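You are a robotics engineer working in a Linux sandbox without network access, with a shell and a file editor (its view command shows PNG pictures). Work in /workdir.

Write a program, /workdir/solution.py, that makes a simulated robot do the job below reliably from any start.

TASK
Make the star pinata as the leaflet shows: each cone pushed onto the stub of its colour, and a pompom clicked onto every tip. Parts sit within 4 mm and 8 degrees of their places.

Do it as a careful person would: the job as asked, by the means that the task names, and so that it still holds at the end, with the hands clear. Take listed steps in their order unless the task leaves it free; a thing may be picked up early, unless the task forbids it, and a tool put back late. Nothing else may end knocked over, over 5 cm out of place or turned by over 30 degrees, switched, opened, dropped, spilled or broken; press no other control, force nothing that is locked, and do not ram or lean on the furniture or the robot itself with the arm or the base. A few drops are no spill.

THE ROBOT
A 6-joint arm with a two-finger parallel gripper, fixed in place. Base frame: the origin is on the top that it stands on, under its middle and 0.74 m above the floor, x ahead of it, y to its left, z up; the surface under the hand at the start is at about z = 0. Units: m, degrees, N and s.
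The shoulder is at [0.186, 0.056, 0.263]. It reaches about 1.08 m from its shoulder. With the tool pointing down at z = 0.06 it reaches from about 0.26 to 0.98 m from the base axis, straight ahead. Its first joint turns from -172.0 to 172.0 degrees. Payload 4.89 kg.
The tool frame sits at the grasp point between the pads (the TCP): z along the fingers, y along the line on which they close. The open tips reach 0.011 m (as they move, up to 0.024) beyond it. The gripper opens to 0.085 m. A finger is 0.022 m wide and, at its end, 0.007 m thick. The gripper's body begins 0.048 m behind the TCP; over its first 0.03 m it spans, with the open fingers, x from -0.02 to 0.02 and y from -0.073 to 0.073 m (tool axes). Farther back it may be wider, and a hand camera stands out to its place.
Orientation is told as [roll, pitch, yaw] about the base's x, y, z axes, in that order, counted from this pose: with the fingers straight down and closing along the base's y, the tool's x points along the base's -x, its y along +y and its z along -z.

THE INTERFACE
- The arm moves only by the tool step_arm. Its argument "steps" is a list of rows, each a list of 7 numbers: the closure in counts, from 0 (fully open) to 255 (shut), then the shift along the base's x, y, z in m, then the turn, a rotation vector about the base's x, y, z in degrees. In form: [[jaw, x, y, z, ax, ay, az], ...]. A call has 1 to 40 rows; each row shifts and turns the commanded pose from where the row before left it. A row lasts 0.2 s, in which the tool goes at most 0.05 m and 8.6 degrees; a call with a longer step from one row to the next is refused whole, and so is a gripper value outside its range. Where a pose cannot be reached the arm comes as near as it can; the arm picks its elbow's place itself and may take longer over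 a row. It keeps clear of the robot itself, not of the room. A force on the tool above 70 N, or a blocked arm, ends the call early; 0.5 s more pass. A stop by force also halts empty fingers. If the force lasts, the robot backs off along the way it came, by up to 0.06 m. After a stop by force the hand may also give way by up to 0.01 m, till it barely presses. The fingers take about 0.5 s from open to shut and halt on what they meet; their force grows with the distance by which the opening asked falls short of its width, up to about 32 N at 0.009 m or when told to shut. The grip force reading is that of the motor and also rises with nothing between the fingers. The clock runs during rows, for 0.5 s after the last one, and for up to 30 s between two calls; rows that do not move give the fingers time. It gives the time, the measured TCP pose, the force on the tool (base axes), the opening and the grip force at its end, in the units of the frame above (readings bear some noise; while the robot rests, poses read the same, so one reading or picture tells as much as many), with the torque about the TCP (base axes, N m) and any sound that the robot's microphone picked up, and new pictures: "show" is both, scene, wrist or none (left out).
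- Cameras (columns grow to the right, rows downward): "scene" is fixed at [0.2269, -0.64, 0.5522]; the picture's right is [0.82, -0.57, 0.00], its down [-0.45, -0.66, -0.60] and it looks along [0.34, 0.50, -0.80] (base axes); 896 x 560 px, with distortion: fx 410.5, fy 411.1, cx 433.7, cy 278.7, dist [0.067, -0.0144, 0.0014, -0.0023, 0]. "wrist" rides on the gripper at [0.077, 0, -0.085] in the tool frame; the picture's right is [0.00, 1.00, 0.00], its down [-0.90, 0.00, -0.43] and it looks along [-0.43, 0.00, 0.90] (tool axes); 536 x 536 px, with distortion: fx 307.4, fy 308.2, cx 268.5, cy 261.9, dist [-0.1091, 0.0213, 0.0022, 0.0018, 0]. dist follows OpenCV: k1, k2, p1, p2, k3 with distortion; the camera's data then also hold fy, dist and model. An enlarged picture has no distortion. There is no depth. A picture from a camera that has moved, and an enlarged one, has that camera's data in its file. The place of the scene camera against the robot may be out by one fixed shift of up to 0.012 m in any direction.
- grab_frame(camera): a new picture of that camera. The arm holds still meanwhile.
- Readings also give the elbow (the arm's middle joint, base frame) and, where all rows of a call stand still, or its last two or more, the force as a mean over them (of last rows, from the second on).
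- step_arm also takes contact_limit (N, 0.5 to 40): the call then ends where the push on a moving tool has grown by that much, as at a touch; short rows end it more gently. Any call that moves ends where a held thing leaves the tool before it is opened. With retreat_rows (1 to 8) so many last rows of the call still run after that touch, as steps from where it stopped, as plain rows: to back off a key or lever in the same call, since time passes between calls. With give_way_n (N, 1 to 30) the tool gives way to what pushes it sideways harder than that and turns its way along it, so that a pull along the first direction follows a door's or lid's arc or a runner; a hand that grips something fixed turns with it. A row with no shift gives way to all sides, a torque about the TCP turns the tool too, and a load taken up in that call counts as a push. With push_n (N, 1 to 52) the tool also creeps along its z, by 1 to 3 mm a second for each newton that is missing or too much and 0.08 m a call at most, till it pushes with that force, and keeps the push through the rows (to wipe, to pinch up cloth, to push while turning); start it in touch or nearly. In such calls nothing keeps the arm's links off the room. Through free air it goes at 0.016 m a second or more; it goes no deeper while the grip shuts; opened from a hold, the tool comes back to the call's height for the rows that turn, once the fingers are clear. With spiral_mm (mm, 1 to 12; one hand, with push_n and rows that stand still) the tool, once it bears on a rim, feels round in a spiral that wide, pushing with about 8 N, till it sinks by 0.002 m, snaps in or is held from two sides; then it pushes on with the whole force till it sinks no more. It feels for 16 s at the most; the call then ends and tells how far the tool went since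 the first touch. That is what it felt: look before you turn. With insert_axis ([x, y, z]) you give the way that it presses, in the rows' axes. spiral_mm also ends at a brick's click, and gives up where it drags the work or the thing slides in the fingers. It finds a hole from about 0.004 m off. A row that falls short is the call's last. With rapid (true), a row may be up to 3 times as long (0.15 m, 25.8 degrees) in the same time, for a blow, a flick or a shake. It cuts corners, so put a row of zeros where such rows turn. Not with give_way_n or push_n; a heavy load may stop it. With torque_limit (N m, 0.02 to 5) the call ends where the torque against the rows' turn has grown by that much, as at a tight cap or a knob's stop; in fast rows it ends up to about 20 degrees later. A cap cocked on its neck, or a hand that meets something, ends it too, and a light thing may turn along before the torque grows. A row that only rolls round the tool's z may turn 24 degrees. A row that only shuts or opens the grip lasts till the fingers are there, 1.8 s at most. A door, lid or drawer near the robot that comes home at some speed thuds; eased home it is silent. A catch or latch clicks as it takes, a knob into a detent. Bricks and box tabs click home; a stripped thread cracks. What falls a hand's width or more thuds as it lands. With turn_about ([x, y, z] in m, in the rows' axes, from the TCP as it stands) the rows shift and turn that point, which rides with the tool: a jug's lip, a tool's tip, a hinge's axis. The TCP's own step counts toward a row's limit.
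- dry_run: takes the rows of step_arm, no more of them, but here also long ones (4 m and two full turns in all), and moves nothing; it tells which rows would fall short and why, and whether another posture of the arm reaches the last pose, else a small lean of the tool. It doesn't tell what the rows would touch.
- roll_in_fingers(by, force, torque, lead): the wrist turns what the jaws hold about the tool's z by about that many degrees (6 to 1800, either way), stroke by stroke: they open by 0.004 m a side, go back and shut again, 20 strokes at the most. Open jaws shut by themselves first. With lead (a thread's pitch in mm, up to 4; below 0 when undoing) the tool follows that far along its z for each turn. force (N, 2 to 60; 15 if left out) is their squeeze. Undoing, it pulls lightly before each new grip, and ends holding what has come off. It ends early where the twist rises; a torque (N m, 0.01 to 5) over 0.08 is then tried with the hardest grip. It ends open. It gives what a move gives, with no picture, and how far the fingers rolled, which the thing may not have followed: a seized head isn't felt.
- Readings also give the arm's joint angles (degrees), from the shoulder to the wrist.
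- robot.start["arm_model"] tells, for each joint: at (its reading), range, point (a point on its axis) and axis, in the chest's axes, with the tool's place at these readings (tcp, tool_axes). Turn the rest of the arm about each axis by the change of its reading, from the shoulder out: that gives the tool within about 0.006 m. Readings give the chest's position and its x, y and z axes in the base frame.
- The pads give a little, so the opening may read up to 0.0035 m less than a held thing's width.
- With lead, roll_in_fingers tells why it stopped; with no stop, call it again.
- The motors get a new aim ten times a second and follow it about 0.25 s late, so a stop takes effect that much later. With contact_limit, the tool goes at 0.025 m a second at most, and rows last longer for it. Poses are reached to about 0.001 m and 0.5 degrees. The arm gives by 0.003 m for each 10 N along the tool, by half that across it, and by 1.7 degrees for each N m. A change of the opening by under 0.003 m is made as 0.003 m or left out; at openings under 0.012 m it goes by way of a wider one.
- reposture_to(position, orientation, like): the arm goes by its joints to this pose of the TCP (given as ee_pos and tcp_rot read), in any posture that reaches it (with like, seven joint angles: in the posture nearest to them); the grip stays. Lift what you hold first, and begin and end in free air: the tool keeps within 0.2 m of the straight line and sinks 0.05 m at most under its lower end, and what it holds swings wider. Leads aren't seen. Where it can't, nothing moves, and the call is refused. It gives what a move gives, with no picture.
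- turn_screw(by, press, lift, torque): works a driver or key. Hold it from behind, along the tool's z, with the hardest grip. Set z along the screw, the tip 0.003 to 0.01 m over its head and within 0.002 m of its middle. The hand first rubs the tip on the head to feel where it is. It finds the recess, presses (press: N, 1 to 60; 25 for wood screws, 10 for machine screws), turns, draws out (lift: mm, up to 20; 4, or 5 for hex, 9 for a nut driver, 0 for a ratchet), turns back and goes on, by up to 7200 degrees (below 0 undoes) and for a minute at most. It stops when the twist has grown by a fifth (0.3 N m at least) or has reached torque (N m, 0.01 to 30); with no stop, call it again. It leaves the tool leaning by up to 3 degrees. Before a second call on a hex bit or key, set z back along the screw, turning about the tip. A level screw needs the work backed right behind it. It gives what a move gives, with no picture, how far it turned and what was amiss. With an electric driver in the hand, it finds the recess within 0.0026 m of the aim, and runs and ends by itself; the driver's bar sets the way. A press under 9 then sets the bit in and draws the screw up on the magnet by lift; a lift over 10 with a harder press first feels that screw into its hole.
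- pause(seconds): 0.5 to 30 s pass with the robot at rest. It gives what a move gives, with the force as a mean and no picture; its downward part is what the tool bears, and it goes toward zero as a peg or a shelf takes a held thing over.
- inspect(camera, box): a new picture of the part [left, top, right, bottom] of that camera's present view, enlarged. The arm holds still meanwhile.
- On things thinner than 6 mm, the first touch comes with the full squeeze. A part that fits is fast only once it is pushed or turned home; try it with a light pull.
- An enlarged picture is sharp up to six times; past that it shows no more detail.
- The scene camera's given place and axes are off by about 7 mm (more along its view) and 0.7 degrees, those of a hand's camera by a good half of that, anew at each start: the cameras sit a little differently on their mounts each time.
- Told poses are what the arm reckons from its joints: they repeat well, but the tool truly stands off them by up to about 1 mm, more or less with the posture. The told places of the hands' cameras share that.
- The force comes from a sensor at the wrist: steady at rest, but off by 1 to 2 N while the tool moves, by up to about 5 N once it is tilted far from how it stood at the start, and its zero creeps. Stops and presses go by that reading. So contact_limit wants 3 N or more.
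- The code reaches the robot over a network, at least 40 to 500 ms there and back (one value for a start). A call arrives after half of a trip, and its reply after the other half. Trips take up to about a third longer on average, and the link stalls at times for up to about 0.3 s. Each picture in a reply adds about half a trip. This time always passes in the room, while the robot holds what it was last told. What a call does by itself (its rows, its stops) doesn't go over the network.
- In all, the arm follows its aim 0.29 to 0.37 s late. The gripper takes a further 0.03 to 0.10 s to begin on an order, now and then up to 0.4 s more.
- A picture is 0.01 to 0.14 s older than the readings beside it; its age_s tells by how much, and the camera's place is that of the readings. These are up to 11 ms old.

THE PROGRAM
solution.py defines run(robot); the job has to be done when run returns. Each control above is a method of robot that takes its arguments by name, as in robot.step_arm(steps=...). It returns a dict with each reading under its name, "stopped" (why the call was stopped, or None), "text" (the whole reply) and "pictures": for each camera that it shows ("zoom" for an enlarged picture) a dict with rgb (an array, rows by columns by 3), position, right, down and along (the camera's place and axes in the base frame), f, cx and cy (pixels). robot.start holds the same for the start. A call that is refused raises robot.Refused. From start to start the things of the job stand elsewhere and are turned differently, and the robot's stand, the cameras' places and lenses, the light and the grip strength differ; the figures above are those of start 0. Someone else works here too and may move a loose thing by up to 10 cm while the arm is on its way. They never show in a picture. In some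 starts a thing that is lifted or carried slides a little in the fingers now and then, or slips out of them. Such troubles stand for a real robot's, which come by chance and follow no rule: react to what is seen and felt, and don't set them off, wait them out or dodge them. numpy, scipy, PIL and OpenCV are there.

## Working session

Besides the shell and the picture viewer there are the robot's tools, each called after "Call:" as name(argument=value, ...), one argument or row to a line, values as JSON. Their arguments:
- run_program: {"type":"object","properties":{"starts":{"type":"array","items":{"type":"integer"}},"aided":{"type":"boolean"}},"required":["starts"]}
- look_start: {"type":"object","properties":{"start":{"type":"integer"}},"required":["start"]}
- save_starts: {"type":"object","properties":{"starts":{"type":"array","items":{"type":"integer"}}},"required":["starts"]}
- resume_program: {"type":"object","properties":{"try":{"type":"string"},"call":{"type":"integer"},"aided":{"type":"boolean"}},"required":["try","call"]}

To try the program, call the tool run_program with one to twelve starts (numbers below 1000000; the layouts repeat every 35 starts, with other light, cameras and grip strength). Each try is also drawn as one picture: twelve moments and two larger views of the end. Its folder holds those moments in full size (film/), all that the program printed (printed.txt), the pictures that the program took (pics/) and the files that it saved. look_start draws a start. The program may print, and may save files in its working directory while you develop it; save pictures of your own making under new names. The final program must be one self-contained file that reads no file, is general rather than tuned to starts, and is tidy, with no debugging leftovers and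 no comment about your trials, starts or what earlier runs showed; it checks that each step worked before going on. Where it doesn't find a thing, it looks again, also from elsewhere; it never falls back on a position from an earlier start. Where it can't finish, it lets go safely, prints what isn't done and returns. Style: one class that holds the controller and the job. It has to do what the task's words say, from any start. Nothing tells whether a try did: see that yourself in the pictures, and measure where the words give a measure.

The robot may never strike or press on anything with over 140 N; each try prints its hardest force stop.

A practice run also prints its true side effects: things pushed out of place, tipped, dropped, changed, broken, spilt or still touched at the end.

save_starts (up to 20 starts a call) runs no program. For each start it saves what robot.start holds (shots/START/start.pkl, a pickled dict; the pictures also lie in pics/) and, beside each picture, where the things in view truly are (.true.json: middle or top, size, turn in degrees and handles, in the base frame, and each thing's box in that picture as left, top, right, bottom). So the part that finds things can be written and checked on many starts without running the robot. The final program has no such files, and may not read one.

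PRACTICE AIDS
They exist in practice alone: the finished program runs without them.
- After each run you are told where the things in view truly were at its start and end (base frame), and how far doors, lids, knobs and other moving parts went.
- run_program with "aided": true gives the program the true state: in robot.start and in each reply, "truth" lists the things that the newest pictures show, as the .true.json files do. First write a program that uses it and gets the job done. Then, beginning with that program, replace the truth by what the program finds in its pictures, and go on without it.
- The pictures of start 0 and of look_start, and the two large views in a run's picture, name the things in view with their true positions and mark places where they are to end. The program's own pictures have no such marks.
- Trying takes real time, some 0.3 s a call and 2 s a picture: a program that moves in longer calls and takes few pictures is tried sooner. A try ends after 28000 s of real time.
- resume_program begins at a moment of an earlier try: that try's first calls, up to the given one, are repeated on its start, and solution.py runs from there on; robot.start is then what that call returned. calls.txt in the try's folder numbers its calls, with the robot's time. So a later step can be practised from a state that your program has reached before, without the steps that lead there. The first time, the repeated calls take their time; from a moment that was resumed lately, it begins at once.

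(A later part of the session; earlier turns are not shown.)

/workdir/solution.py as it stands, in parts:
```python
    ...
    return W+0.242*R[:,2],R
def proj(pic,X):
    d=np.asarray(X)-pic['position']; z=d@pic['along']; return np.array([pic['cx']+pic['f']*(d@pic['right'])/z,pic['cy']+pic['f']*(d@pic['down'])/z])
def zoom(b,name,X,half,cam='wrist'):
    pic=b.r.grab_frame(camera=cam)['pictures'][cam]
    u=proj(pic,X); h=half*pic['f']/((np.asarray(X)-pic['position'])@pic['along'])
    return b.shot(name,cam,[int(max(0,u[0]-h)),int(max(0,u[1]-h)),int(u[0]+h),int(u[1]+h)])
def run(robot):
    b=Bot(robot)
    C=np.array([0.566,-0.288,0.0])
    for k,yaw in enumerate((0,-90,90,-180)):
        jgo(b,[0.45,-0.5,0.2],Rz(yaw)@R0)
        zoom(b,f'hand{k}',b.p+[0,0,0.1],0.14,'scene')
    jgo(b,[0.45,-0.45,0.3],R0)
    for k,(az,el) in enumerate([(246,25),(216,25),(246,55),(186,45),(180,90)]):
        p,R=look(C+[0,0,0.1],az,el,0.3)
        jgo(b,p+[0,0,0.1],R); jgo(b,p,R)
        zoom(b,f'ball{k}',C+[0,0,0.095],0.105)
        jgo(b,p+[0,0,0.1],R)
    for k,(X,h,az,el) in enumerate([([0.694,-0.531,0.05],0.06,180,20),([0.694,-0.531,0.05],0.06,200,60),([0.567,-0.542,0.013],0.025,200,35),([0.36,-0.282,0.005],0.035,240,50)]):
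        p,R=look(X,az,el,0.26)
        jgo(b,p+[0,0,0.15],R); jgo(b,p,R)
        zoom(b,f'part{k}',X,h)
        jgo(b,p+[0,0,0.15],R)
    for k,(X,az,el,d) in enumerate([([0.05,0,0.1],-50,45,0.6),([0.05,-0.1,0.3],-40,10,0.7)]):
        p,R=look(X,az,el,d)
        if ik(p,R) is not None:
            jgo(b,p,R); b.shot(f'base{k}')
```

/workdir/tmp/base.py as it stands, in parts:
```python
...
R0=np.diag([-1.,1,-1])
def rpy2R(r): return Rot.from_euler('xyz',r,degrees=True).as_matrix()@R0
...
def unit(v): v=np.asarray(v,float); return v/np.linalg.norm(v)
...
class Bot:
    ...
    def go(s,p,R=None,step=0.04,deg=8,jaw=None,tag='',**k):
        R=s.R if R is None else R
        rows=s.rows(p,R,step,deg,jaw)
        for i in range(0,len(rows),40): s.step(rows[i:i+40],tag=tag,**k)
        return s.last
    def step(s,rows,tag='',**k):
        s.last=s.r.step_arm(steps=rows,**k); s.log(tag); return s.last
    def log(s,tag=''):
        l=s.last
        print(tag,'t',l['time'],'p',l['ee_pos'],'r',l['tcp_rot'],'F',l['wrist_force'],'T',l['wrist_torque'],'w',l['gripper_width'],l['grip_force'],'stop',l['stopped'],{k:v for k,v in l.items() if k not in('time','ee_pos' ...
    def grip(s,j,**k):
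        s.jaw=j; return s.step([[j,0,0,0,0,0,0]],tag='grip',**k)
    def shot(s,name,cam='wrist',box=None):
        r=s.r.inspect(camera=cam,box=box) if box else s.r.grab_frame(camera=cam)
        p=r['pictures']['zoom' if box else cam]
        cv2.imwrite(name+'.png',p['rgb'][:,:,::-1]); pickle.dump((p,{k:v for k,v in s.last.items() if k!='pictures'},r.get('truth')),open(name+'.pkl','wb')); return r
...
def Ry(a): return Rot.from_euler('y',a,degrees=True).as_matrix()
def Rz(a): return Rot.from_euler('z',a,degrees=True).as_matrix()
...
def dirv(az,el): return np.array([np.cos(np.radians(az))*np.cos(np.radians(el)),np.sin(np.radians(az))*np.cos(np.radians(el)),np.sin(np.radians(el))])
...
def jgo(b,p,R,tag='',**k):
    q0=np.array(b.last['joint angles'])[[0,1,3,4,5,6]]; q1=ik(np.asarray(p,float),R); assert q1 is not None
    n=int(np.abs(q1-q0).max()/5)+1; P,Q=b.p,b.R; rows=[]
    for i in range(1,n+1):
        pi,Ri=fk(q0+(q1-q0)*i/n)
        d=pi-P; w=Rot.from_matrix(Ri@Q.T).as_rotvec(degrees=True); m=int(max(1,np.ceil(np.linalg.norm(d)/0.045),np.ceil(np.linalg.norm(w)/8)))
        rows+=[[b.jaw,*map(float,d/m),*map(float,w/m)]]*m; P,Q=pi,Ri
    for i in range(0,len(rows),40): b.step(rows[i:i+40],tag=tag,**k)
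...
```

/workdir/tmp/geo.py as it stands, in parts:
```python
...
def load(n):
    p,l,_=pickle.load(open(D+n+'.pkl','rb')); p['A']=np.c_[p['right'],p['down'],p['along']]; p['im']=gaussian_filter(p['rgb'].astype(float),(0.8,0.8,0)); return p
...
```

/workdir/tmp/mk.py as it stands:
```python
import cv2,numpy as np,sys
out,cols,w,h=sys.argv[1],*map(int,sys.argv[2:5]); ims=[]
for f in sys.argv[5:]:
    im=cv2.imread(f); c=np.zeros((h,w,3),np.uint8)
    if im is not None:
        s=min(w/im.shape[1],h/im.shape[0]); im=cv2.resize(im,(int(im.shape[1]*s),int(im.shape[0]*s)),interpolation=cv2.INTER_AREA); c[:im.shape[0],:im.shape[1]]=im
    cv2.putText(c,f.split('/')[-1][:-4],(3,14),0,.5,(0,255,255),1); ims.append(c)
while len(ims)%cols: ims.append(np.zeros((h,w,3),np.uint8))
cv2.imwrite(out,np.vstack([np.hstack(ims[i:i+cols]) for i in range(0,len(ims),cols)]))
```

View /workdir/tmp/a.png

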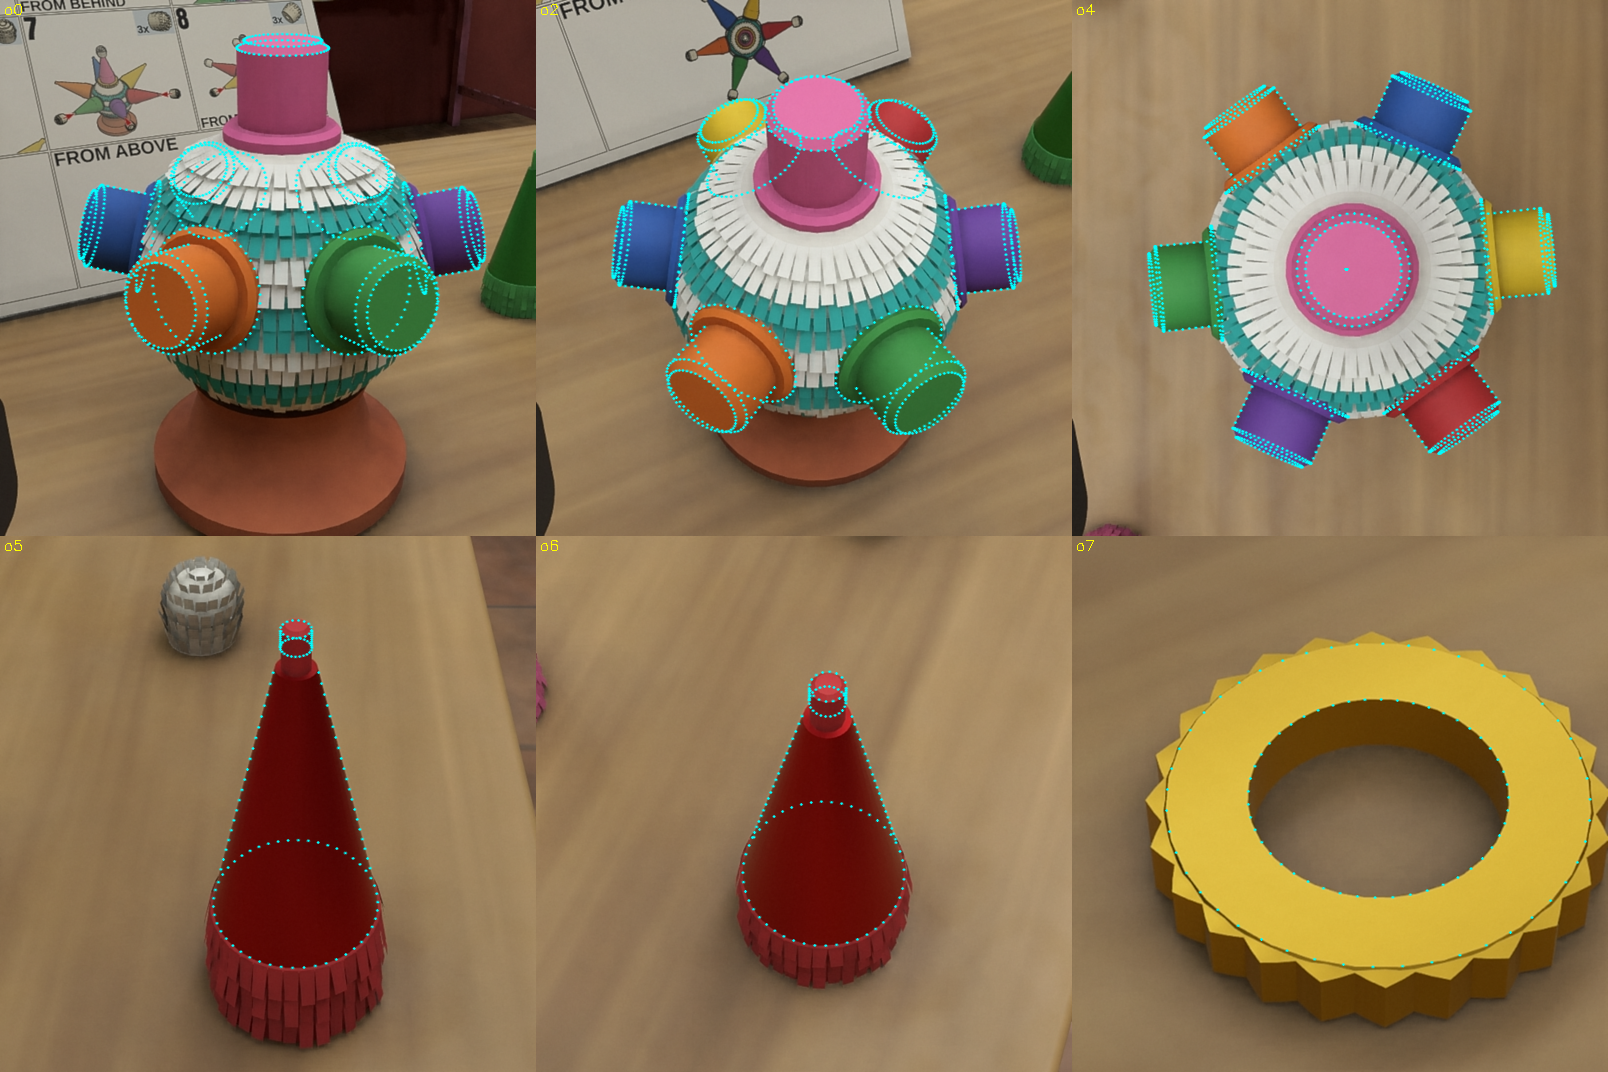

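```bash
cd /workdir
python3 - <<'E'
s=open('/workdir/tmp/base.py').read()
s=s.replace("""print(tag,'t',l['time'],""","""if s.quiet and not l['stopped'] and not tag: return
        print(tag,'t',l['time'],""").replace("s.n=0","s.n=0; s.quiet=True").replace("'arm_model')}","'arm_model','stops so far') and 'joints allow' not in k}")
s+='''
def proj(pic,X):
    d=np.asarray(X)-pic['position']; z=d@pic['along']; return np.array([pic['cx']+pic['f']*(d@pic['right'])/z,pic['cy']+pic['f']*(d@pic['down'])/z])
def zoom(b,name,X,half,cam='wrist'):
    pic=b.r.grab_frame(camera=cam)['pictures'][cam]
    u=proj(pic,X); h=half*pic['f']/((np.asarray(X)-pic['position'])@pic['along'])
    return b.shot(name,cam,[int(max(0,u[0]-h)),int(max(0,u[1]-h)),int(u[0]+h),int(u[1]+h)])
def fine(b,p,R,n=2):
    for i in range(n): b.go(p,R,step=0.01)
def truth(b,name):
    r=b.r.grab_frame(camera='scene'); r2=b.r.grab_frame(camera='wrist'); seen=[]
    for t in r['truth']+r2['truth']:
        if any(n in t['name'] for n in name) and t not in seen: seen.append(t); print('   ',t['name'],t['centre'],t['yaw'],t['tilt'],t['foot_top_z'])
def pick(b,X,psi,al,zc,open_=0):
    R=Rz(psi+180)@Ry(al)@R0; a=np.radians(al)
    p=np.array([X[0],X[1],zc])-0.011*R[:,2]
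    b.jaw=open_; jgo(b,p-0.06*R[:,2]+[0,0,0.2],R); b.go(p-0.06*R[:,2],R); b.go(p,R,step=0.02); fine(b,p,R)
    b.grip(255); G=(b.R.T@(np.array([X[0],X[1],0])-b.p), b.R.T@[0,0,1.])
    b.go(b.p+[0,0,0.25]); return G
def probe(b,d,n,tag='',**k):
    F0=np.array(b.r.pause(seconds=0.5)['wrist_force']); p0=b.p; d=np.asarray(d,float)
    for i in range(n):
        b.step([[b.jaw,*map(float,d),0,0,0]],**k); F=np.array(b.last['wrist_force'])-F0
        print(tag,i,'moved %.1f'%(1000*(b.p-p0)@unit(d)),'F along %.1f'%(F@unit(d)),F.round(1),b.last['gripper_width'],[v for v in b.last['text'].split('\\n') if 'sound' in v or 'click' in v or 'hear' in v])
        if np.linalg.norm(F)>45: break
'''
open('/workdir/tmp/base.py','w').write(s)
E
cat tmp/base.py > solution.py; cat >> solution.py <<'E'
def run(robot):
    b=Bot(robot)
    C=np.array([0.566,-0.288,0.098])
    jgo(b,[0.45,-0.45,0.3],R0)
    for i in range(6): b.step([[0,0.0002,0,0,0,0,0]],tag='tiny')
    o,a=pick(b,[0.721,-0.413],-110,50,0.014); R=b.R
    b.shot('held'); b.shot('held_s','scene')
    R=Rz(-110+180)@Ry(50)@R0
    p=C+[0,0,0.088]-R@o
    jgo(b,p+[0,0,0.05],R); fine(b,p,R,3); b.log('above'); print(p)
    b.shot('above')
    probe(b,[0,0,-0.0015],30,'top')
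    b.shot('on'); truth(b,['ball','pink'])
    probe(b,[0,0,0.0015],20,'pull')
    truth(b,['ball','pink'])
    probe(b,[0,0,-0.003],16,'top')
    b.step([[b.jaw,0,0,0.006,0,0,0]]); b.grip(0); b.go(b.p-0.08*R[:,2]); b.go(b.p+[0,0,0.1])
    truth(b,['ball','pink'])
E
```

```text
(no output)
```

Call:
run_program(
  starts=[28],
  aided=true,
)

```text
start 28: the program ran to its end; ended at 134 s after 101 calls; force stops 0; side effects: pn pink broken; picture: runs/006_start28/film.png
truly, at the start (base frame, m): pinata ball middle [0.566, -0.288, 0.092], turned 36.0 degrees; red cone middle [0.694, -0.531, 0.05], turned -107.0 degrees; yellow cone middle [0.253, -0.547, 0.05], turned 76.0 degrees; blue cone middle [0.876, -0.314, 0.05], turned -111.0 degrees; orange cone middle [0.21, -0.32, 0.05], turned -106.0 degrees; green cone middle [0.761, -0.213, 0.05], turned 64.0 degrees; purple cone middle [0.161, -0.471, 0.05], turned -92.0 degrees; pink cone middle [0.721, -0.413, 0.05], turned -169.0 degrees; gold rosette middle [0.36, -0.282, 0.005], turned -103.0 degrees; white pompom middle [0.409, -0.424, 0.013], turned 113.0 degrees; white pompom middle [0.278, -0.341, 0.013], turned -144.0 degrees; white pompom middle [0.567, -0.542, 0.013], turned 108.0 degrees; white pompom middle [0.521, -0.515, 0.013], turned -74.0 degrees; white pompom middle [0.834, -0.497, 0.013], turned 74.0 degrees; white pompom middle [1.022, -0.371, 0.013], turned -111.0 degrees; white pompom middle [0.887, -0.252, 0.013], turned 49.0 degrees
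truly, at the end (base frame, m): pinata ball middle [0.552, -0.301, 0.092], turned 44.0 degrees; red cone middle [0.694, -0.531, 0.05], turned -107.0 degrees; yellow cone middle [0.253, -0.547, 0.05], turned 76.0 degrees; blue cone middle [0.876, -0.314, 0.05], turned -111.0 degrees; orange cone middle [0.21, -0.32, 0.05], turned -106.0 degrees; green cone middle [0.761, -0.213, 0.05], turned 64.0 degrees; purple cone middle [0.161, -0.471, 0.05], turned -92.0 degrees; pink cone middle [0.601, -0.398, 0.012], turned 14.0 degrees; gold rosette middle [0.36, -0.282, 0.005], turned -103.0 degrees; white pompom middle [0.409, -0.424, 0.013], turned 113.0 degrees; white pompom middle [0.278, -0.341, 0.013], turned -144.0 degrees; white pompom middle [0.567, -0.542, 0.013], turned 108.0 degrees; white pompom middle [0.521, -0.515, 0.013], turned -74.0 degrees; white pompom middle [0.834, -0.497, 0.013], turned 74.0 degrees; white pompom middle [1.022, -0.371, 0.013], turned -111.0 degrees; white pompom middle [0.887, -0.252, 0.013], turned 49.0 degrees
, -0.289, 0.092] 35.0 0 [0.0, 0.183]
    pink cone [0.598, -0.386, 0.012] 18.0 101 [-0.025, 0.05]
pull 0 moved 0.0 F along -2.0 [ 0.1  0.  -2. ] 0.0 []
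pull 1 moved 0.9 F along -5.5 [-0.2 -2.  -5.5] 0.0 []
pull 2 moved 1.9 F along -5.5 [-2.6 -2.3 -5.5] 0.0 []
pull 3 moved 3.9 F along -5.6 [-2.4 -2.3 -5.6] 0.0 []
pull 4 moved 5.0 F along -5.9 [-2.5 -2.4 -5.9] 0.0 []
pull 5 moved 6.9 F along -6.0 [-2.3 -2.9 -6. ] 0.0 []
pull 6 moved 8.0 F along -5.9 [-2.7 -2.6 -5.9] 0.0 []
pull 7 moved 10.1 F along -6.5 [-2.3 -2.4 -6.5] 0.0 []
pull 8 moved 11.1 F along -6.3 [-2.  -2.5 -6.3] 0.0 []
pull 9 moved 13.0 F along -5.7 [-2.5 -2.5 -5.7] 0.0 []
pull 10 moved 13.8 F along -6.0 [-2.5 -2.7 -6. ] 0.0 []
pull 11 moved 16.1 F along -6.3 [-2.7 -2.7 -6.3] 0.0 []
pull 12 moved 17.0 F along -6.3 [-2.5 -2.6 -6.3] 0.0 []
pull 13 moved 18.8 F along -6.0 [-2.1 -2.4 -6. ] 0.0 []
pull 14 moved 20.0 F along -6.2 [-2.3 -2.3 -6.2] 0.0 []
pull 15 moved 22.0 F along -6.4 [-2.5 -2.7 -6.4] 0.0 []
pull 16 moved 23.0 F along -6.4 [-2.4 -2.9 -6.4] 0.0 []
pull 17 moved 24.8 F along -6.2 [-2.2 -2.4 -6.2] 0.0 []
pull 18 moved 26.0 F along -6.2 [-2.4 -2.6 -6.2] 0.0 []
pull 19 moved 27.9 F along -6.2 [-2.1 -2.8 -6.2] 0.0 []
    pinata ball [0.565, -0.289, 0.092] 35.0 0 [0.0, 0.183]
    pink cone [0.598, -0.386, 0.012] 18.0 101 [-0.025, 0.05]
top 0 moved 2.8 F along -0.5 [0.2 0.4 0.5] 0.0 []
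top 1 moved 6.0 F along -0.9 [-0.1 -0.3  0.9] 0.0 []
top 2 moved 9.1 F along -0.9 [0.3 0.  0.9] 0.0 []
top 3 moved 12.1 F along -1.0 [-0.2  0.1  1. ] 0.0 []
top 4 moved 14.9 F along -0.8 [-0.3 -0.5  0.8] 0.0 []
top 5 moved 18.2 F along -0.7 [0.1 0.1 0.7] 0.0 []
top 6 moved 21.1 F along -1.5 [0.1 0.  1.5] 0.0 []
top 7 moved 24.2 F along -0.8 [ 0.2 -0.1  0.8] 0.0 []
top 8 moved 26.8 F along -3.2 [1.2 0.5 3.2] 0.0 []
top 9 moved 27.8 F along -5.6 [2.8 0.6 5.6] 0.0 []
top 10 moved 31.4 F along -6.5 [4.5 0.1 6.5] 0.0 []
top 11 moved 32.7 F along -10.2 [ 5.1  0.8 10.2] 0.0 []
top 12 moved 33.3 F along -14.6 [ 6.4  3.4 14.6] 0.0 []
top 13 moved 37.4 F along -12.4 [ 5.9  2.5 12.4] 0.0 []
top 14 moved 44.8 F along -3.1 [2.5 1.2 3.1] 0.0 []
top 15 moved 47.3 F along -2.9 [2.6 1.1 2.9] 0.0 []
grip t 130.0 p [0.5897, -0.2742, 0.1848] r [-0.4, 49.8, 69.7] F [0.0, 0.4, -0.5] T [-0.14, 0.03, -0.01] w 0.0853 0.1 stop None {'mean force': [1.15, 0.66, -0.3], 'hardest press of base, trunk or arm so far': '81 N'}
    pinata ball [0.552, -0.301, 0.092] 44.0 0 [0.0, 0.183]
    pink cone [0.601, -0.398, 0.012] 14.0 101 [-0.025, 0.05]
```

```bash
cd /workdir/runs/006_start28; head -48 printed.txt | cut -c1-260; python3 /workdir/tmp/mk.py /workdir/tmp/a.png 2 700 536 held.png held_s.png above.png on.png
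```

```text
tiny t 3.5 p [0.4505, -0.45, 0.2995] r [0.1, 0.1, -0.1] F [0.1, 0.5, 0.1] T [-0.09, 0.02, 0.01] w 0.0853 0.1 stop None {}
tiny t 4.7 p [0.4505, -0.45, 0.2995] r [0.1, 0.1, -0.1] F [0.3, 0.7, 0.2] T [-0.11, 0.05, 0.01] w 0.0853 0.0 stop None {}
tiny t 6.0 p [0.4505, -0.45, 0.2995] r [0.1, 0.1, -0.1] F [-0.1, 0.6, 0.3] T [-0.1, -0.01, 0.0] w 0.0853 0.0 stop None {}
tiny t 7.2 p [0.4505, -0.45, 0.2995] r [0.1, 0.1, -0.1] F [-0.2, 0.9, 0.3] T [-0.14, -0.02, 0.01] w 0.0853 0.1 stop None {}
tiny t 8.4 p [0.4516, -0.4497, 0.2994] r [0.1, 0.1, -0.1] F [-0.3, 0.8, 0.3] T [-0.14, -0.03, 0.01] w 0.0853 0.1 stop None {}
tiny t 9.7 p [0.4516, -0.4497, 0.2995] r [0.1, 0.1, -0.1] F [-0.6, 1.0, 0.2] T [-0.16, -0.07, 0.0] w 0.0853 0.1 stop None {}
 t 20.3 p [0.7365, -0.3868, 0.0482] r [-1.4, 50.0, 69.1] F [0.5, 0.1, -0.4] T [-0.07, 0.09, -0.06] w 0.0853 0.0 stop stopped in row 4: the arm was blocked (forearm on something outside); the commanded pose is now the measured one {'the forearm leant on somethi
 t 22.6 p [0.7469, -0.3925, 0.0616] r [-3.1, 50.3, 68.1] F [-0.2, 0.5, -0.8] T [-0.18, 0.03, 0.02] w 0.0853 0.0 stop stopped in row 4: the arm was blocked (forearm on something outside); the commanded pose is now the measured one {'the forearm leant on somethi
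 t 24.3 p [0.7425, -0.3978, 0.0565] r [-3.6, 50.3, 67.9] F [-0.3, 0.5, -0.4] T [-0.11, 0.0, 0.04] w 0.0853 0.1 stop stopped in row 5: the arm was blocked (forearm on something outside); the commanded pose is now the measured one {'the forearm leant on somethin
grip t 26.2 p [0.7429, -0.3975, 0.0569] r [-3.4, 50.3, 68.2] F [0.3, 0.1, 2.3] T [-0.28, -0.02, 0.05] w 0.0231 26.5 stop None {'mean force': [0.35, 0.25, 1.32], 'the forearm leant on something, up to 16 N': '', 'hardest press of base, trunk or arm so far': '81
above t 37.0 p [0.5901, -0.2741, 0.2423] r [-0.3, 49.7, 69.7] F [0.5, 0.4, 0.0] T [-0.06, 0.07, -0.05] w 0.0229 26.1 stop None {'hardest press of base, trunk or arm so far': '81 N'}
[ 0.59001631 -0.27387034  0.24240071]
top 0 moved 0.9 F along -0.1 [-0.3  0.3  0.1] 0.0229 []
top 1 moved 2.6 F along -2.1 [ 0.1 -0.2  2.1] 0.0225 []
top 2 moved 2.7 F along -6.0 [-0.5 -0.3  6. ] 0.0225 []
top 3 moved 2.7 F along -8.3 [-0.9 -0.1  8.3] 0.0225 []
top 4 moved 2.9 F along -12.9 [-1.5 -0.1 12.9] 0.0225 []
top 5 moved 3.0 F along -15.6 [-1.7 -0.1 15.6] 0.0225 []
top 6 moved 3.0 F along -17.5 [-0.3  0.9 17.5] 0.0225 []
top 7 moved 3.1 F along -21.6 [-0.2  0.8 21.6] 0.0225 []
top 8 moved 3.3 F along -24.0 [ 0.1  0.5 24. ] 0.0225 []
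top 9 moved 3.6 F along -27.5 [ 0.5 -2.4 27.5] 0.0225 []
top 10 moved 4.3 F along -29.4 [ 1.  -3.3 29.4] 0.0225 []
top 11 moved 5.1 F along -29.7 [ 4.9 -2.  29.7] 0.0221 []
top 12 moved 5.9 F along -30.0 [ 6.4 -1.9 30. ] 0.0221 []
top 13 moved 6.4 F along -31.3 [ 8.4 -1.1 31.3] 0.0221 []
top 14 moved 7.1 F along -33.3 [ 8.5  0.  33.3] 0.0225 []
 t 59.0 p [0.5897, -0.2739, 0.2179] r [-0.3, 50.0, 69.8] F [-0.1, 0.3, -0.1] T [-0.07, 0.02, 0.03] w 0.0 20.0 stop stopped in row 1: the held thing left the tool; the commanded pose is now the measured one {'heard': 'thud', 'hardest press of base, trunk or arm
top 15 moved 24.4 F along 0.3 [-0.3  0.1 -0.3] 0.0 ['heard: thud']
top 16 moved 26.6 F along 0.1 [ 0.1  0.5 -0.1] 0.0 []
top 17 moved 27.5 F along 0.2 [-0.1  0.4 -0.2] 0.0 []
top 18 moved 29.3 F along 0.3 [-0.1 -0.1 -0.3] 0.0 []
top 19 moved 30.8 F along 0.1 [-0.3  0.3 -0.1] 0.0 []
top 20 moved 31.8 F along 0.1 [-0.2  0.5 -0.1] 0.0 []
top 21 moved 33.6 F along 0.3 [-0.2  0.3 -0.3] 0.0 []
top 22 moved 35.2 F along 0.0 [0.1 0.5 0. ] 0.0 []
top 23 moved 36.2 F along -0.2 [0.3 0.1 0.2] 0.0 []
top 24 moved 38.2 F along 0.0 [-0.1 -0.4  0. ] 0.0 []
top 25 moved 39.6 F along 0.0 [-0.1  0.   0. ] 0.0 []
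top 26 moved 40.8 F along -0.3 [0.2 0.3 0.3] 0.0 []
top 27 moved 42.2 F along -2.5 [1.2 0.6 2.5] 0.0 []
top 28 moved 43.1 F along -3.1 [1.5 1.  3.1] 0.0 []
top 29 moved 43.3 F along -5.2 [1.9 2.9 5.2] 0.0 []
    pinata ball [0.565, -0.289, 0.092] 35.0 0 [0.0, 0.183]
    pink cone [0.598, -0.386, 0.012] 18.0 101 [-0.025, 0.05]
pull 0 moved 0.0 F along -2.0 [ 0.1  0.  -2. ] 0.0 []
pull 1 moved 0.9 F along -5.5 [-0.2 -2.  -5.5] 0.0 []
pull 2 moved 1.9 F along -5.5 [-2.6 -2.3 -5.5] 0.0 []
```

View /workdir/tmp/a.png

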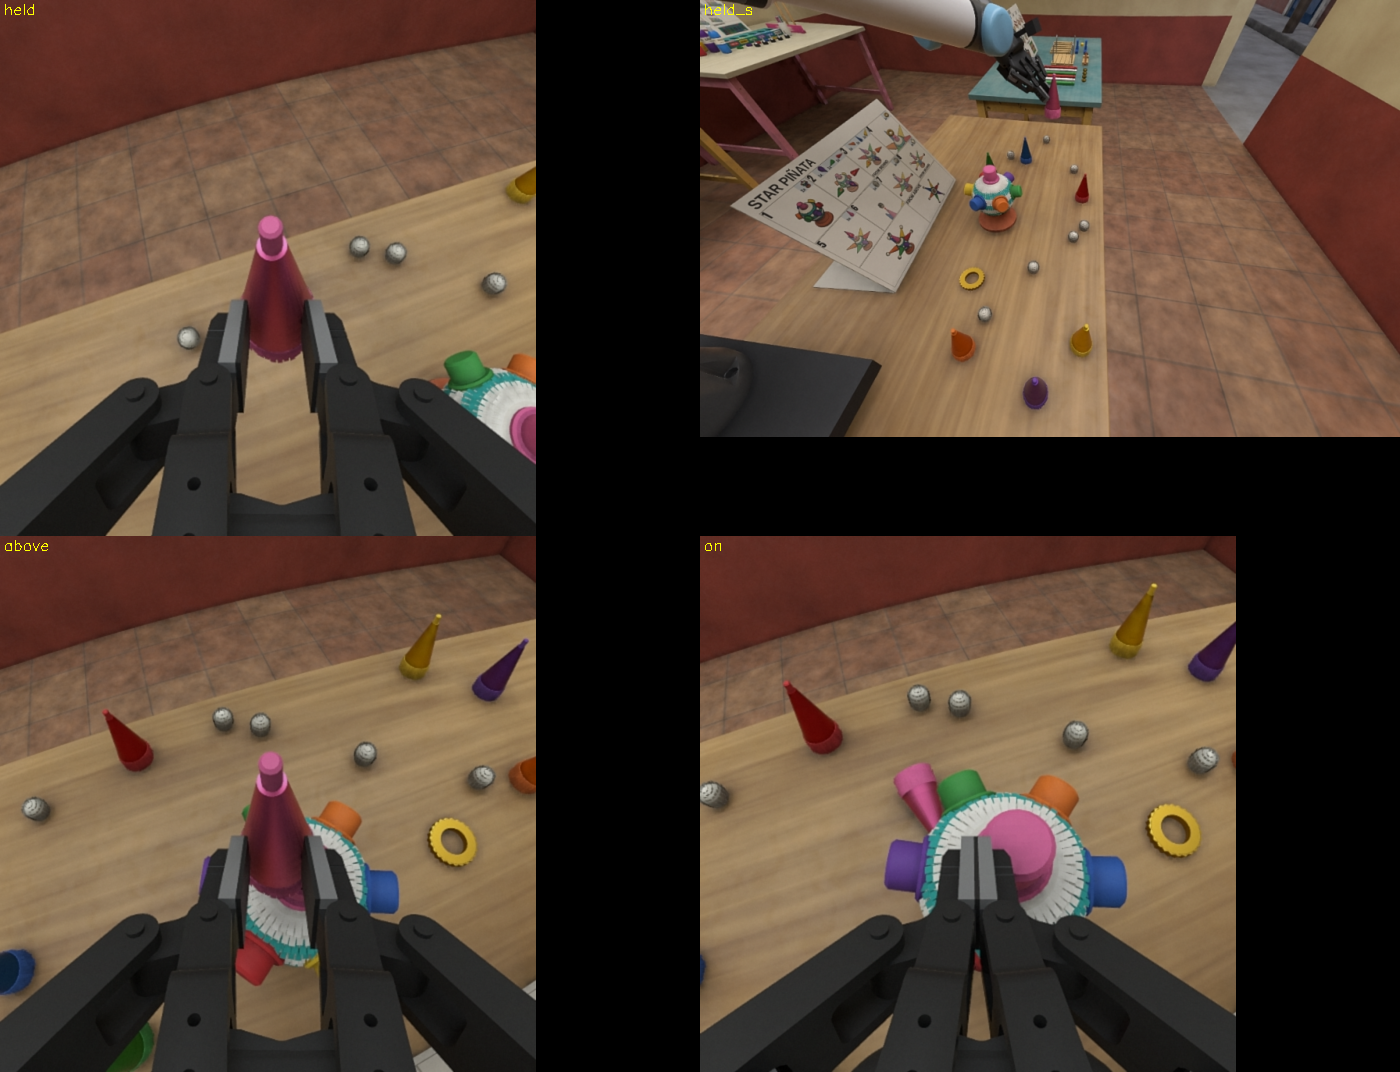

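```bash
cd /workdir; cat > tmp/t.py <<'E'
exec(open('tmp/base.py').read())
from scipy.optimize import least_squares
def ray(p,u):
    K=np.array([[p['f'],0,p['cx']],[0,p['fy'],p['cy']],[0,0,1]]); x=cv2.undistortPoints(np.array([[u]],float),K,np.array(p['dist']))[0,0]
    return unit(p['right']*x[0]+p['down']*x[1]+p['along'])
def on(p,u,z=0):
    d=ray(p,u); return p['position']+d*(z-p['position'][2])/d[2]
S=lambda s:pickle.load(open(f'shots/{s}/start.pkl','rb'))['pictures']['scene']
for s,c in {28:[(249,374),(327,231),(226,127),(41,263)],7:[(360,221),(560,207),(586,40),(336,53)],5:[(300,303),(481,273),(472,140),(257,157)],10:[(527,220),(707,273),(824,135),(578,84)],6:[(486,298),(659,352),(720,231),(515,189)],19:[(447,316),(617,294),(635,164),(436,187)]}.items():
    p=S(s)
    def pts(x):
        e=dirv(x[2],0); up=dirv(x[2]+90,x[5]); O=np.array([x[0],x[1],0.002]); return [O-e*x[3]/2,O+e*x[3]/2,O+e*x[3]/2+up*x[4],O-e*x[3]/2+up*x[4]]
    r=least_squares(lambda x:np.concatenate([np.cross(ray(p,u),X-p['position']) for u,X in zip(c,pts(x))]),[.5,0,0,.4,.3,65])
    print(s,r.x.round(3),r.cost)
# plate
for z in (0.08,0.1):
  print(z,[on(S(7),u,z).round(3) for u in [(246,258),(243,118)]],[on(S(19),u,z).round(3) for u in [(360,367),(346,234),(197,400),(222,252)]],[on(S(28),u,z).round(3) for u in [(224,461)]],[on(S(3),u,z).round(3) for u in [(558,420),(702,430)]])
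print('under',on(S(28),(232,469),0.08),on(S(28),(232,469),0.07),'pole',on(S(19),(218,375),0.11),on(S(6),(308,272),0.11),on(S(3),(630,340),0.11),on(S(17),(870,395),0.11))
print('back',[on(S(17),u).round(3) for u in [(302,439),(562,475),(557,378),(336,338)]],on(S(28),(146,368)))
E
python3 tmp/t.py
```

```text
28 [ 0.516 -0.111  3.483  0.421  0.3   59.967] 1.31138199627012e-06
7 [ 0.566 -0.153 -7.817  0.416  0.299 60.389] 5.49785194244897e-06
5 [ 4.4200e-01 -1.3000e-02 -3.5610e+00  4.3700e-01  3.0800e-01  5.9464e+01] 5.162522286215919e-06
10 [ 0.632 -0.069  1.662  0.425  0.303 60.492] 3.3676128020840085e-06
6 [ 0.596 -0.073 -6.499  0.432  0.301 59.587] 1.8293205456108781e-06
19 [ 0.564 -0.119 -4.54   0.434  0.306 57.663] 3.305907411141616e-06
0.08 [array([ 0.162, -0.219,  0.08 ]), array([0.164, 0.121, 0.08 ])] [array([ 0.142, -0.212,  0.08 ]), array([0.145, 0.152, 0.08 ]), array([-0.145, -0.202,  0.08 ]), array([-0.147,  0.158,  0.08 ])] [array([ 0.157, -0.212,  0.08 ])] [array([0.165, 0.112, 0.08 ]), array([-0.13 ,  0.106,  0.08 ])]
0.1 [array([ 0.17 , -0.233,  0.1  ]), array([0.171, 0.097, 0.1  ])] [array([ 0.144, -0.221,  0.1  ]), array([0.147, 0.132, 0.1  ]), array([-0.133, -0.211,  0.1  ]), array([-0.136,  0.138,  0.1  ])] [array([ 0.153, -0.225,  0.1  ])] [array([0.173, 0.129, 0.1  ]), array([-0.113,  0.123,  0.1  ])]
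under [ 0.14970125 -0.22772609  0.08      ] [ 0.15151216 -0.22202593  0.07      ] pole [-0.1001044  -0.17772217  0.11      ] [-0.06850283 -0.17811537  0.11      ] [-0.08510732 -0.14449105  0.11      ] [-0.10110508 -0.19125441  0.11      ]
back [array([0.392, 0.516, 0.   ]), array([0.093, 0.213, 0.   ]), array([0.209, 0.094, 0.   ]), array([0.531, 0.378, 0.   ])] [0.29324441 0.06238534 0.        ]
```

```bash
cd /workdir
cat tmp/base.py > solution.py; cat >> solution.py <<'E'
def run(robot):
    b=Bot(robot)
    if robot.start['pictures']['scene']['position'][1]>0:
        c=robot.start['pictures']['scene']['position']; p=np.array([0.55,-0.05,0.42]); az=np.degrees(np.arctan2(*(c-p)[1::-1]))
        for k,(yaw,j) in enumerate(((az-90,0),(az-180,0),(az-180,130),(az-90,130),(az-180,255))):
            b.jaw=j; jgo(b,p,Rz(yaw)@R0); b.grip(j)
            zoom(b,f'hand{k}',b.p+[0,0,0.12],0.16,'scene')
        return
    C=np.array([0.566,-0.288,0.098])
    jgo(b,[0.45,-0.45,0.3],R0)
    o,a=pick(b,[0.721,-0.413],20,45,0.014); R=b.R
    b.shot('held')
    R=Rz(0+180)@Ry(45)@R0
    p=C+[0,0,0.088]-R@o
    jgo(b,p+[0,0,0.05],R); fine(b,p,R,3); b.log('above'); print(p)
    b.shot('above')
    probe(b,[0,0,-0.0015],30,'top',)
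    b.shot('on'); truth(b,['ball','pink'])
    probe(b,[0,0,0.002],20,'pull')
    truth(b,['ball','pink']); b.shot('off')
    b.go(b.p+[0,0,0.1]); b.shot('off2')
E
sed -i 's/if np.linalg.norm(F)>45: break/if np.linalg.norm(F)>28 and F@d<0: break/' solution.py tmp/base.py
```

```text
(no output)
```

Call:
run_program(
  starts=[8,28],
  aided=true,
)

```text
start 8: the program ran to its end; ended at 25 s after 20 calls; force stops 0; side effects: none; picture: runs/007_start8/film.png
truly, at the start (base frame, m): pinata ball middle [0.548, -0.27, 0.092], turned -4.0 degrees; red cone middle [1.046, -0.188, 0.05], turned 152.0 degrees; yellow cone middle [0.287, -0.247, 0.05], turned -69.0 degrees; blue cone middle [0.769, -0.051, 0.05], turned -81.0 degrees; orange cone middle [0.382, -0.201, 0.05], turned -106.0 degrees; green cone middle [0.94, -0.386, 0.05], turned -58.0 degrees; purple cone middle [0.513, -0.133, 0.05], turned -127.0 degrees; pink cone middle [0.784, -0.316, 0.05], turned -5.0 degrees; gold rosette middle [0.42, -0.405, 0.005], turned 19.0 degrees; white pompom middle [0.252, -0.428, 0.013], turned -91.0 degrees; white pompom middle [0.274, -0.338, 0.013], turned -97.0 degrees; white pompom middle [0.291, -0.177, 0.013], turned -100.0 degrees; white pompom middle [0.678, -0.168, 0.013], turned 168.0 degrees; white pompom middle [0.829, -0.224, 0.013], turned -82.0 degrees; white pompom middle [0.685, -0.359, 0.013], turned -112.0 degrees; white pompom middle [0.954, 0.001, 0.013], turned 95.0 degrees
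truly, at the end (base frame, m): pinata ball middle [0.548, -0.27, 0.092], turned -4.0 degrees; red cone middle [1.046, -0.188, 0.05], turned 152.0 degrees; yellow cone middle [0.287, -0.247, 0.05], turned -69.0 degrees; blue cone middle [0.769, -0.051, 0.05], turned -81.0 degrees; orange cone middle [0.382, -0.201, 0.05], turned -106.0 degrees; green cone middle [0.94, -0.386, 0.05], turned -58.0 degrees; purple cone middle [0.513, -0.133, 0.05], turned -127.0 degrees; pink cone middle [0.784, -0.316, 0.05], turned -5.0 degrees; gold rosette middle [0.42, -0.405, 0.005], turned 19.0 degrees; white pompom middle [0.252, -0.428, 0.013], turned -91.0 degrees; white pompom middle [0.274, -0.338, 0.013], turned -97.0 degrees; white pompom middle [0.291, -0.177, 0.013], turned -100.0 degrees; white pompom middle [0.678, -0.168, 0.013], turned 168.0 degrees; white pompom middle [0.829, -0.224, 0.013], turned -82.0 degrees; white pompom middle [0.685, -0.359, 0.013], turned -112.0 degrees; white pompom middle [0.954, 0.001, 0.013], turned 95.0 degrees
grip t 3.8 p [0.5497, -0.0495, 0.4202] r [0.0, -0.3, 14.1] F [-0.2, 0.9, -0.5] T [-0.12, -0.04, -0.01] w 0.0851 0.0 stop None {'mean force': [-0.33, 0.88, -0.5]}
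grip t 9.7 p [0.5497, -0.0494, 0.4204] r [0.1, 0.3, -75.6] F [-0.6, -0.2, 0.3] T [0.04, -0.09, 0.0] w 0.0851 0.1 stop None {'mean force': [-0.54, -0.17, 0.32]}
grip t 12.9 p [0.5504, -0.0502, 0.4204] r [-0.3, 0.0, -75.6] F [-0.7, 0.1, 0.6] T [-0.01, -0.11, 0.0] w 0.0416 0.1 stop None {'mean force': [-0.58, 0.1, 0.35]}
grip t 19.0 p [0.5503, -0.05, 0.4201] r [0.1, 0.1, 14.1] F [-0.5, -0.2, 0.1] T [0.03, -0.07, 0.0] w 0.0419 0.0 stop None {'mean force': [-0.44, -0.44, 0.13]}
grip t 24.9 p [0.5503, -0.0498, 0.4204] r [0.1, -0.2, -75.4] F [0.2, 0.3, 0.5] T [-0.04, 0.02, 0.0] w 0.0 30.0 stop None {'mean force': [0.23, 0.36, 0.61]}

start 28: the program ran to its end; ended at 82 s after 59 calls; force stops 0; side effects: pn pink broken; pn pink is still touched; picture: runs/007_start28/film.png
truly, at the start (base frame, m): pinata ball middle [0.566, -0.288, 0.092], turned 36.0 degrees; red cone middle [0.694, -0.531, 0.05], turned -107.0 degrees; yellow cone middle [0.253, -0.547, 0.05], turned 76.0 degrees; blue cone middle [0.876, -0.314, 0.05], turned -111.0 degrees; orange cone middle [0.21, -0.32, 0.05], turned -106.0 degrees; green cone middle [0.761, -0.213, 0.05], turned 64.0 degrees; purple cone middle [0.161, -0.471, 0.05], turned -92.0 degrees; pink cone middle [0.721, -0.413, 0.05], turned -169.0 degrees; gold rosette middle [0.36, -0.282, 0.005], turned -103.0 degrees; white pompom middle [0.409, -0.424, 0.013], turned 113.0 degrees; white pompom middle [0.278, -0.341, 0.013], turned -144.0 degrees; white pompom middle [0.567, -0.542, 0.013], turned 108.0 degrees; white pompom middle [0.521, -0.515, 0.013], turned -74.0 degrees; white pompom middle [0.834, -0.497, 0.013], turned 74.0 degrees; white pompom middle [1.022, -0.371, 0.013], turned -111.0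 degrees; white pompom middle [0.887, -0.252, 0.013], turned 49.0 degrees
truly, at the end (base frame, m): pinata ball middle [0.566, -0.288, 0.092], turned 36.0 degrees; red cone middle [0.694, -0.531, 0.05], turned -107.0 degrees; yellow cone middle [0.253, -0.547, 0.05], turned 76.0 degrees; blue cone middle [0.876, -0.314, 0.05], turned -111.0 degrees; orange cone middle [0.21, -0.32, 0.05], turned -106.0 degrees; green cone middle [0.761, -0.213, 0.05], turned 64.0 degrees; purple cone middle [0.161, -0.471, 0.05], turned -92.0 degrees; pink cone middle [0.567, -0.287, 0.331], turned 166.0 degrees; gold rosette middle [0.36, -0.282, 0.005], turned -103.0 degrees; white pompom middle [0.409, -0.424, 0.013], turned 113.0 degrees; white pompom middle [0.278, -0.341, 0.013], turned -144.0 degrees; white pompom middle [0.567, -0.542, 0.013], turned 108.0 degrees; white pompom middle [0.521, -0.515, 0.013], turned -74.0 degrees; white pompom middle [0.834, -0.497, 0.013], turned 74.0 degrees; white pompom middle [1.022, -0.371, 0.013], turned -111.0 degrees; white pompom middle [0.887, -0.252, 0.013], turned 49.0 degrees
': [-2.27, 2.27, 3.51]}
above t 29.2 p [0.5588, -0.2885, 0.2106] r [0.0, 45.0, -179.5] F [-1.2, 2.1, 0.2] T [-0.25, -0.07, -0.23] w 0.0372 22.9 stop None {}
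[ 0.55811333 -0.28838496  0.20989879]
top 0 moved 2.1 F along -0.6 [-0.4 -0.2  0.6] 0.0372 []
top 1 moved 3.6 F along -0.3 [-0.6 -0.4  0.3] 0.0367 []
top 2 moved 4.9 F along -0.3 [-0.5 -0.2  0.3] 0.0367 []
top 3 moved 5.3 F along -2.4 [ 0.2 -0.7  2.4] 0.0367 []
top 4 moved 5.3 F along -5.8 [ 1.1 -3.   5.8] 0.0367 ['heard: crack']
top 5 moved 6.0 F along -10.3 [-0.3  0.1 10.3] 0.0376 ['heard: crack']
top 6 moved 6.0 F along -13.0 [ 0.3 -1.7 13. ] 0.0376 []
top 7 moved 6.0 F along -15.8 [ 0.2 -1.6 15.8] 0.0376 []
top 8 moved 6.1 F along -20.6 [ 0.7 -1.3 20.6] 0.0376 []
top 9 moved 6.3 F along -23.1 [ 0.4  2.3 23.1] 0.0376 []
top 10 moved 7.3 F along -24.7 [ 0.3  1.7 24.7] 0.0376 []
top 11 moved 8.7 F along -24.5 [ 0.7 -1.1 24.5] 0.0376 []
top 12 moved 10.6 F along -24.3 [-0.1  2.8 24.3] 0.0372 []
top 13 moved 12.0 F along -24.8 [ 1.3 -0.5 24.8] 0.0372 []
top 14 moved 13.5 F along -24.5 [ 1.1 -0.9 24.5] 0.0372 []
top 15 moved 15.6 F along -23.4 [ 0.7 -0.8 23.4] 0.0372 []
top 16 moved 16.7 F along -23.6 [-1.9 -1.  23.6] 0.0372 []
top 17 moved 18.7 F along -24.3 [ 0.5 -0.7 24.3] 0.0372 []
top 18 moved 19.5 F along -24.1 [ 0.6 -0.9 24.1] 0.0372 []
top 19 moved 21.2 F along -24.2 [ 0.2  0.1 24.2] 0.0367 []
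top 20 moved 22.4 F along -22.9 [-2.7 -0.6 22.9] 0.0367 []
top 21 moved 24.1 F along -23.9 [ 0.6 -0.4 23.9] 0.0367 []
top 22 moved 26.0 F along -24.2 [ 1.  -0.9 24.2] 0.0367 []
top 23 moved 27.5 F along -23.1 [-1.7 -0.8 23.1] 0.0367 []
top 24 moved 28.9 F along -23.5 [ 0.8 -0.9 23.5] 0.0367 []
top 25 moved 30.1 F along -23.3 [ 0.8 -0.2 23.3] 0.0367 []
top 26 moved 33.2 F along -20.8 [-0.7  0.  20.8] 0.0367 []
top 27 moved 33.2 F along -24.0 [-3.   2.2 24. ] 0.0367 []
top 28 moved 33.2 F along -28.6 [-3.1  3.1 28.6] 0.0367 []
    pinata ball [0.566, -0.288, 0.092] 36.0 0 [0.0, 0.183]
    pink cone [0.566, -0.287, 0.23] 166.0 1 [0.18, 0.28]
pull 0 moved 0.0 F along -4.9 [-0.4 -0.7 -4.9] 0.0367 []
pull 1 moved 0.0 F along -9.8 [-0.5 -1.7 -9.8] 0.0367 []
pull 2 moved 0.1 F along -14.1 [  0.3  -2.6 -14.1] 0.0367 []
pull 3 moved 0.2 F along -19.4 [  0.3  -3.4 -19.4] 0.0367 []
pull 4 moved 0.2 F along -24.2 [  0.4  -3.7 -24.2] 0.0367 []
pull 5 moved 0.9 F along -28.6 [  3.   -3.2 -28.6] 0.0367 []
    pinata ball [0.566, -0.288, 0.092] 36.0 0 [0.0, 0.183]
    pink cone [0.567, -0.287, 0.231] 166.0 2 [0.181, 0.282]
```

```bash
cd /workdir/runs/007_start28; head -4 printed.txt | cut -c1-300; python3 /workdir/tmp/mk.py /workdir/tmp/a.png 4 450 450 held.png above.png on.png off2.png; cd ../007_start8; cat > /workdir/tmp/t.py <<'E'
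exec(open('/workdir/tmp/base.py').read())
for k in range(5):
    p,l,_=pickle.load(open(f'hand{k}.pkl','rb')); im=p['rgb'][:,:,::-1].copy(); im=np.clip((im/255.)**0.55*255,0,255).astype(np.uint8); R=rpy2R(l['tcp_rot']); P=np.array(l['ee_pos'])
    ax=0 if k in(0,3) else 1
    for z in np.arange(-0.16,0.041,0.02):
        for x in np.arange(-0.12,0.121,0.02):
            v=np.zeros(3); v[ax]=x; v[2]=z; u=proj(p,P+R@v); cv2.circle(im,(int(u[0]),int(u[1])),2,(0,0,255) if abs(x)<1e-6 or abs(z)<1e-6 else (255,255,0),-1)
    cv2.imwrite(f'/workdir/tmp/h{k}.png',im[:,200:700])
E
python3 /workdir/tmp/t.py; cd /workdir; python3 tmp/mk.py tmp/b.png 3 600 680 tmp/h[0124].png tmp/h3.png
```

```text
grip t 18.8 p [0.7137, -0.416, 0.0239] r [0.3, 45.0, -159.6] F [-2.5, 2.6, 4.8] T [-0.19, -0.12, -0.21] w 0.0372 23.4 stop None {'mean force': [-2.27, 2.27, 3.51]}
above t 29.2 p [0.5588, -0.2885, 0.2106] r [0.0, 45.0, -179.5] F [-1.2, 2.1, 0.2] T [-0.25, -0.07, -0.23] w 0.0372 22.9 stop None {}
[ 0.55811333 -0.28838496  0.20989879]
top 0 moved 2.1 F along -0.6 [-0.4 -0.2  0.6] 0.0372 []
```

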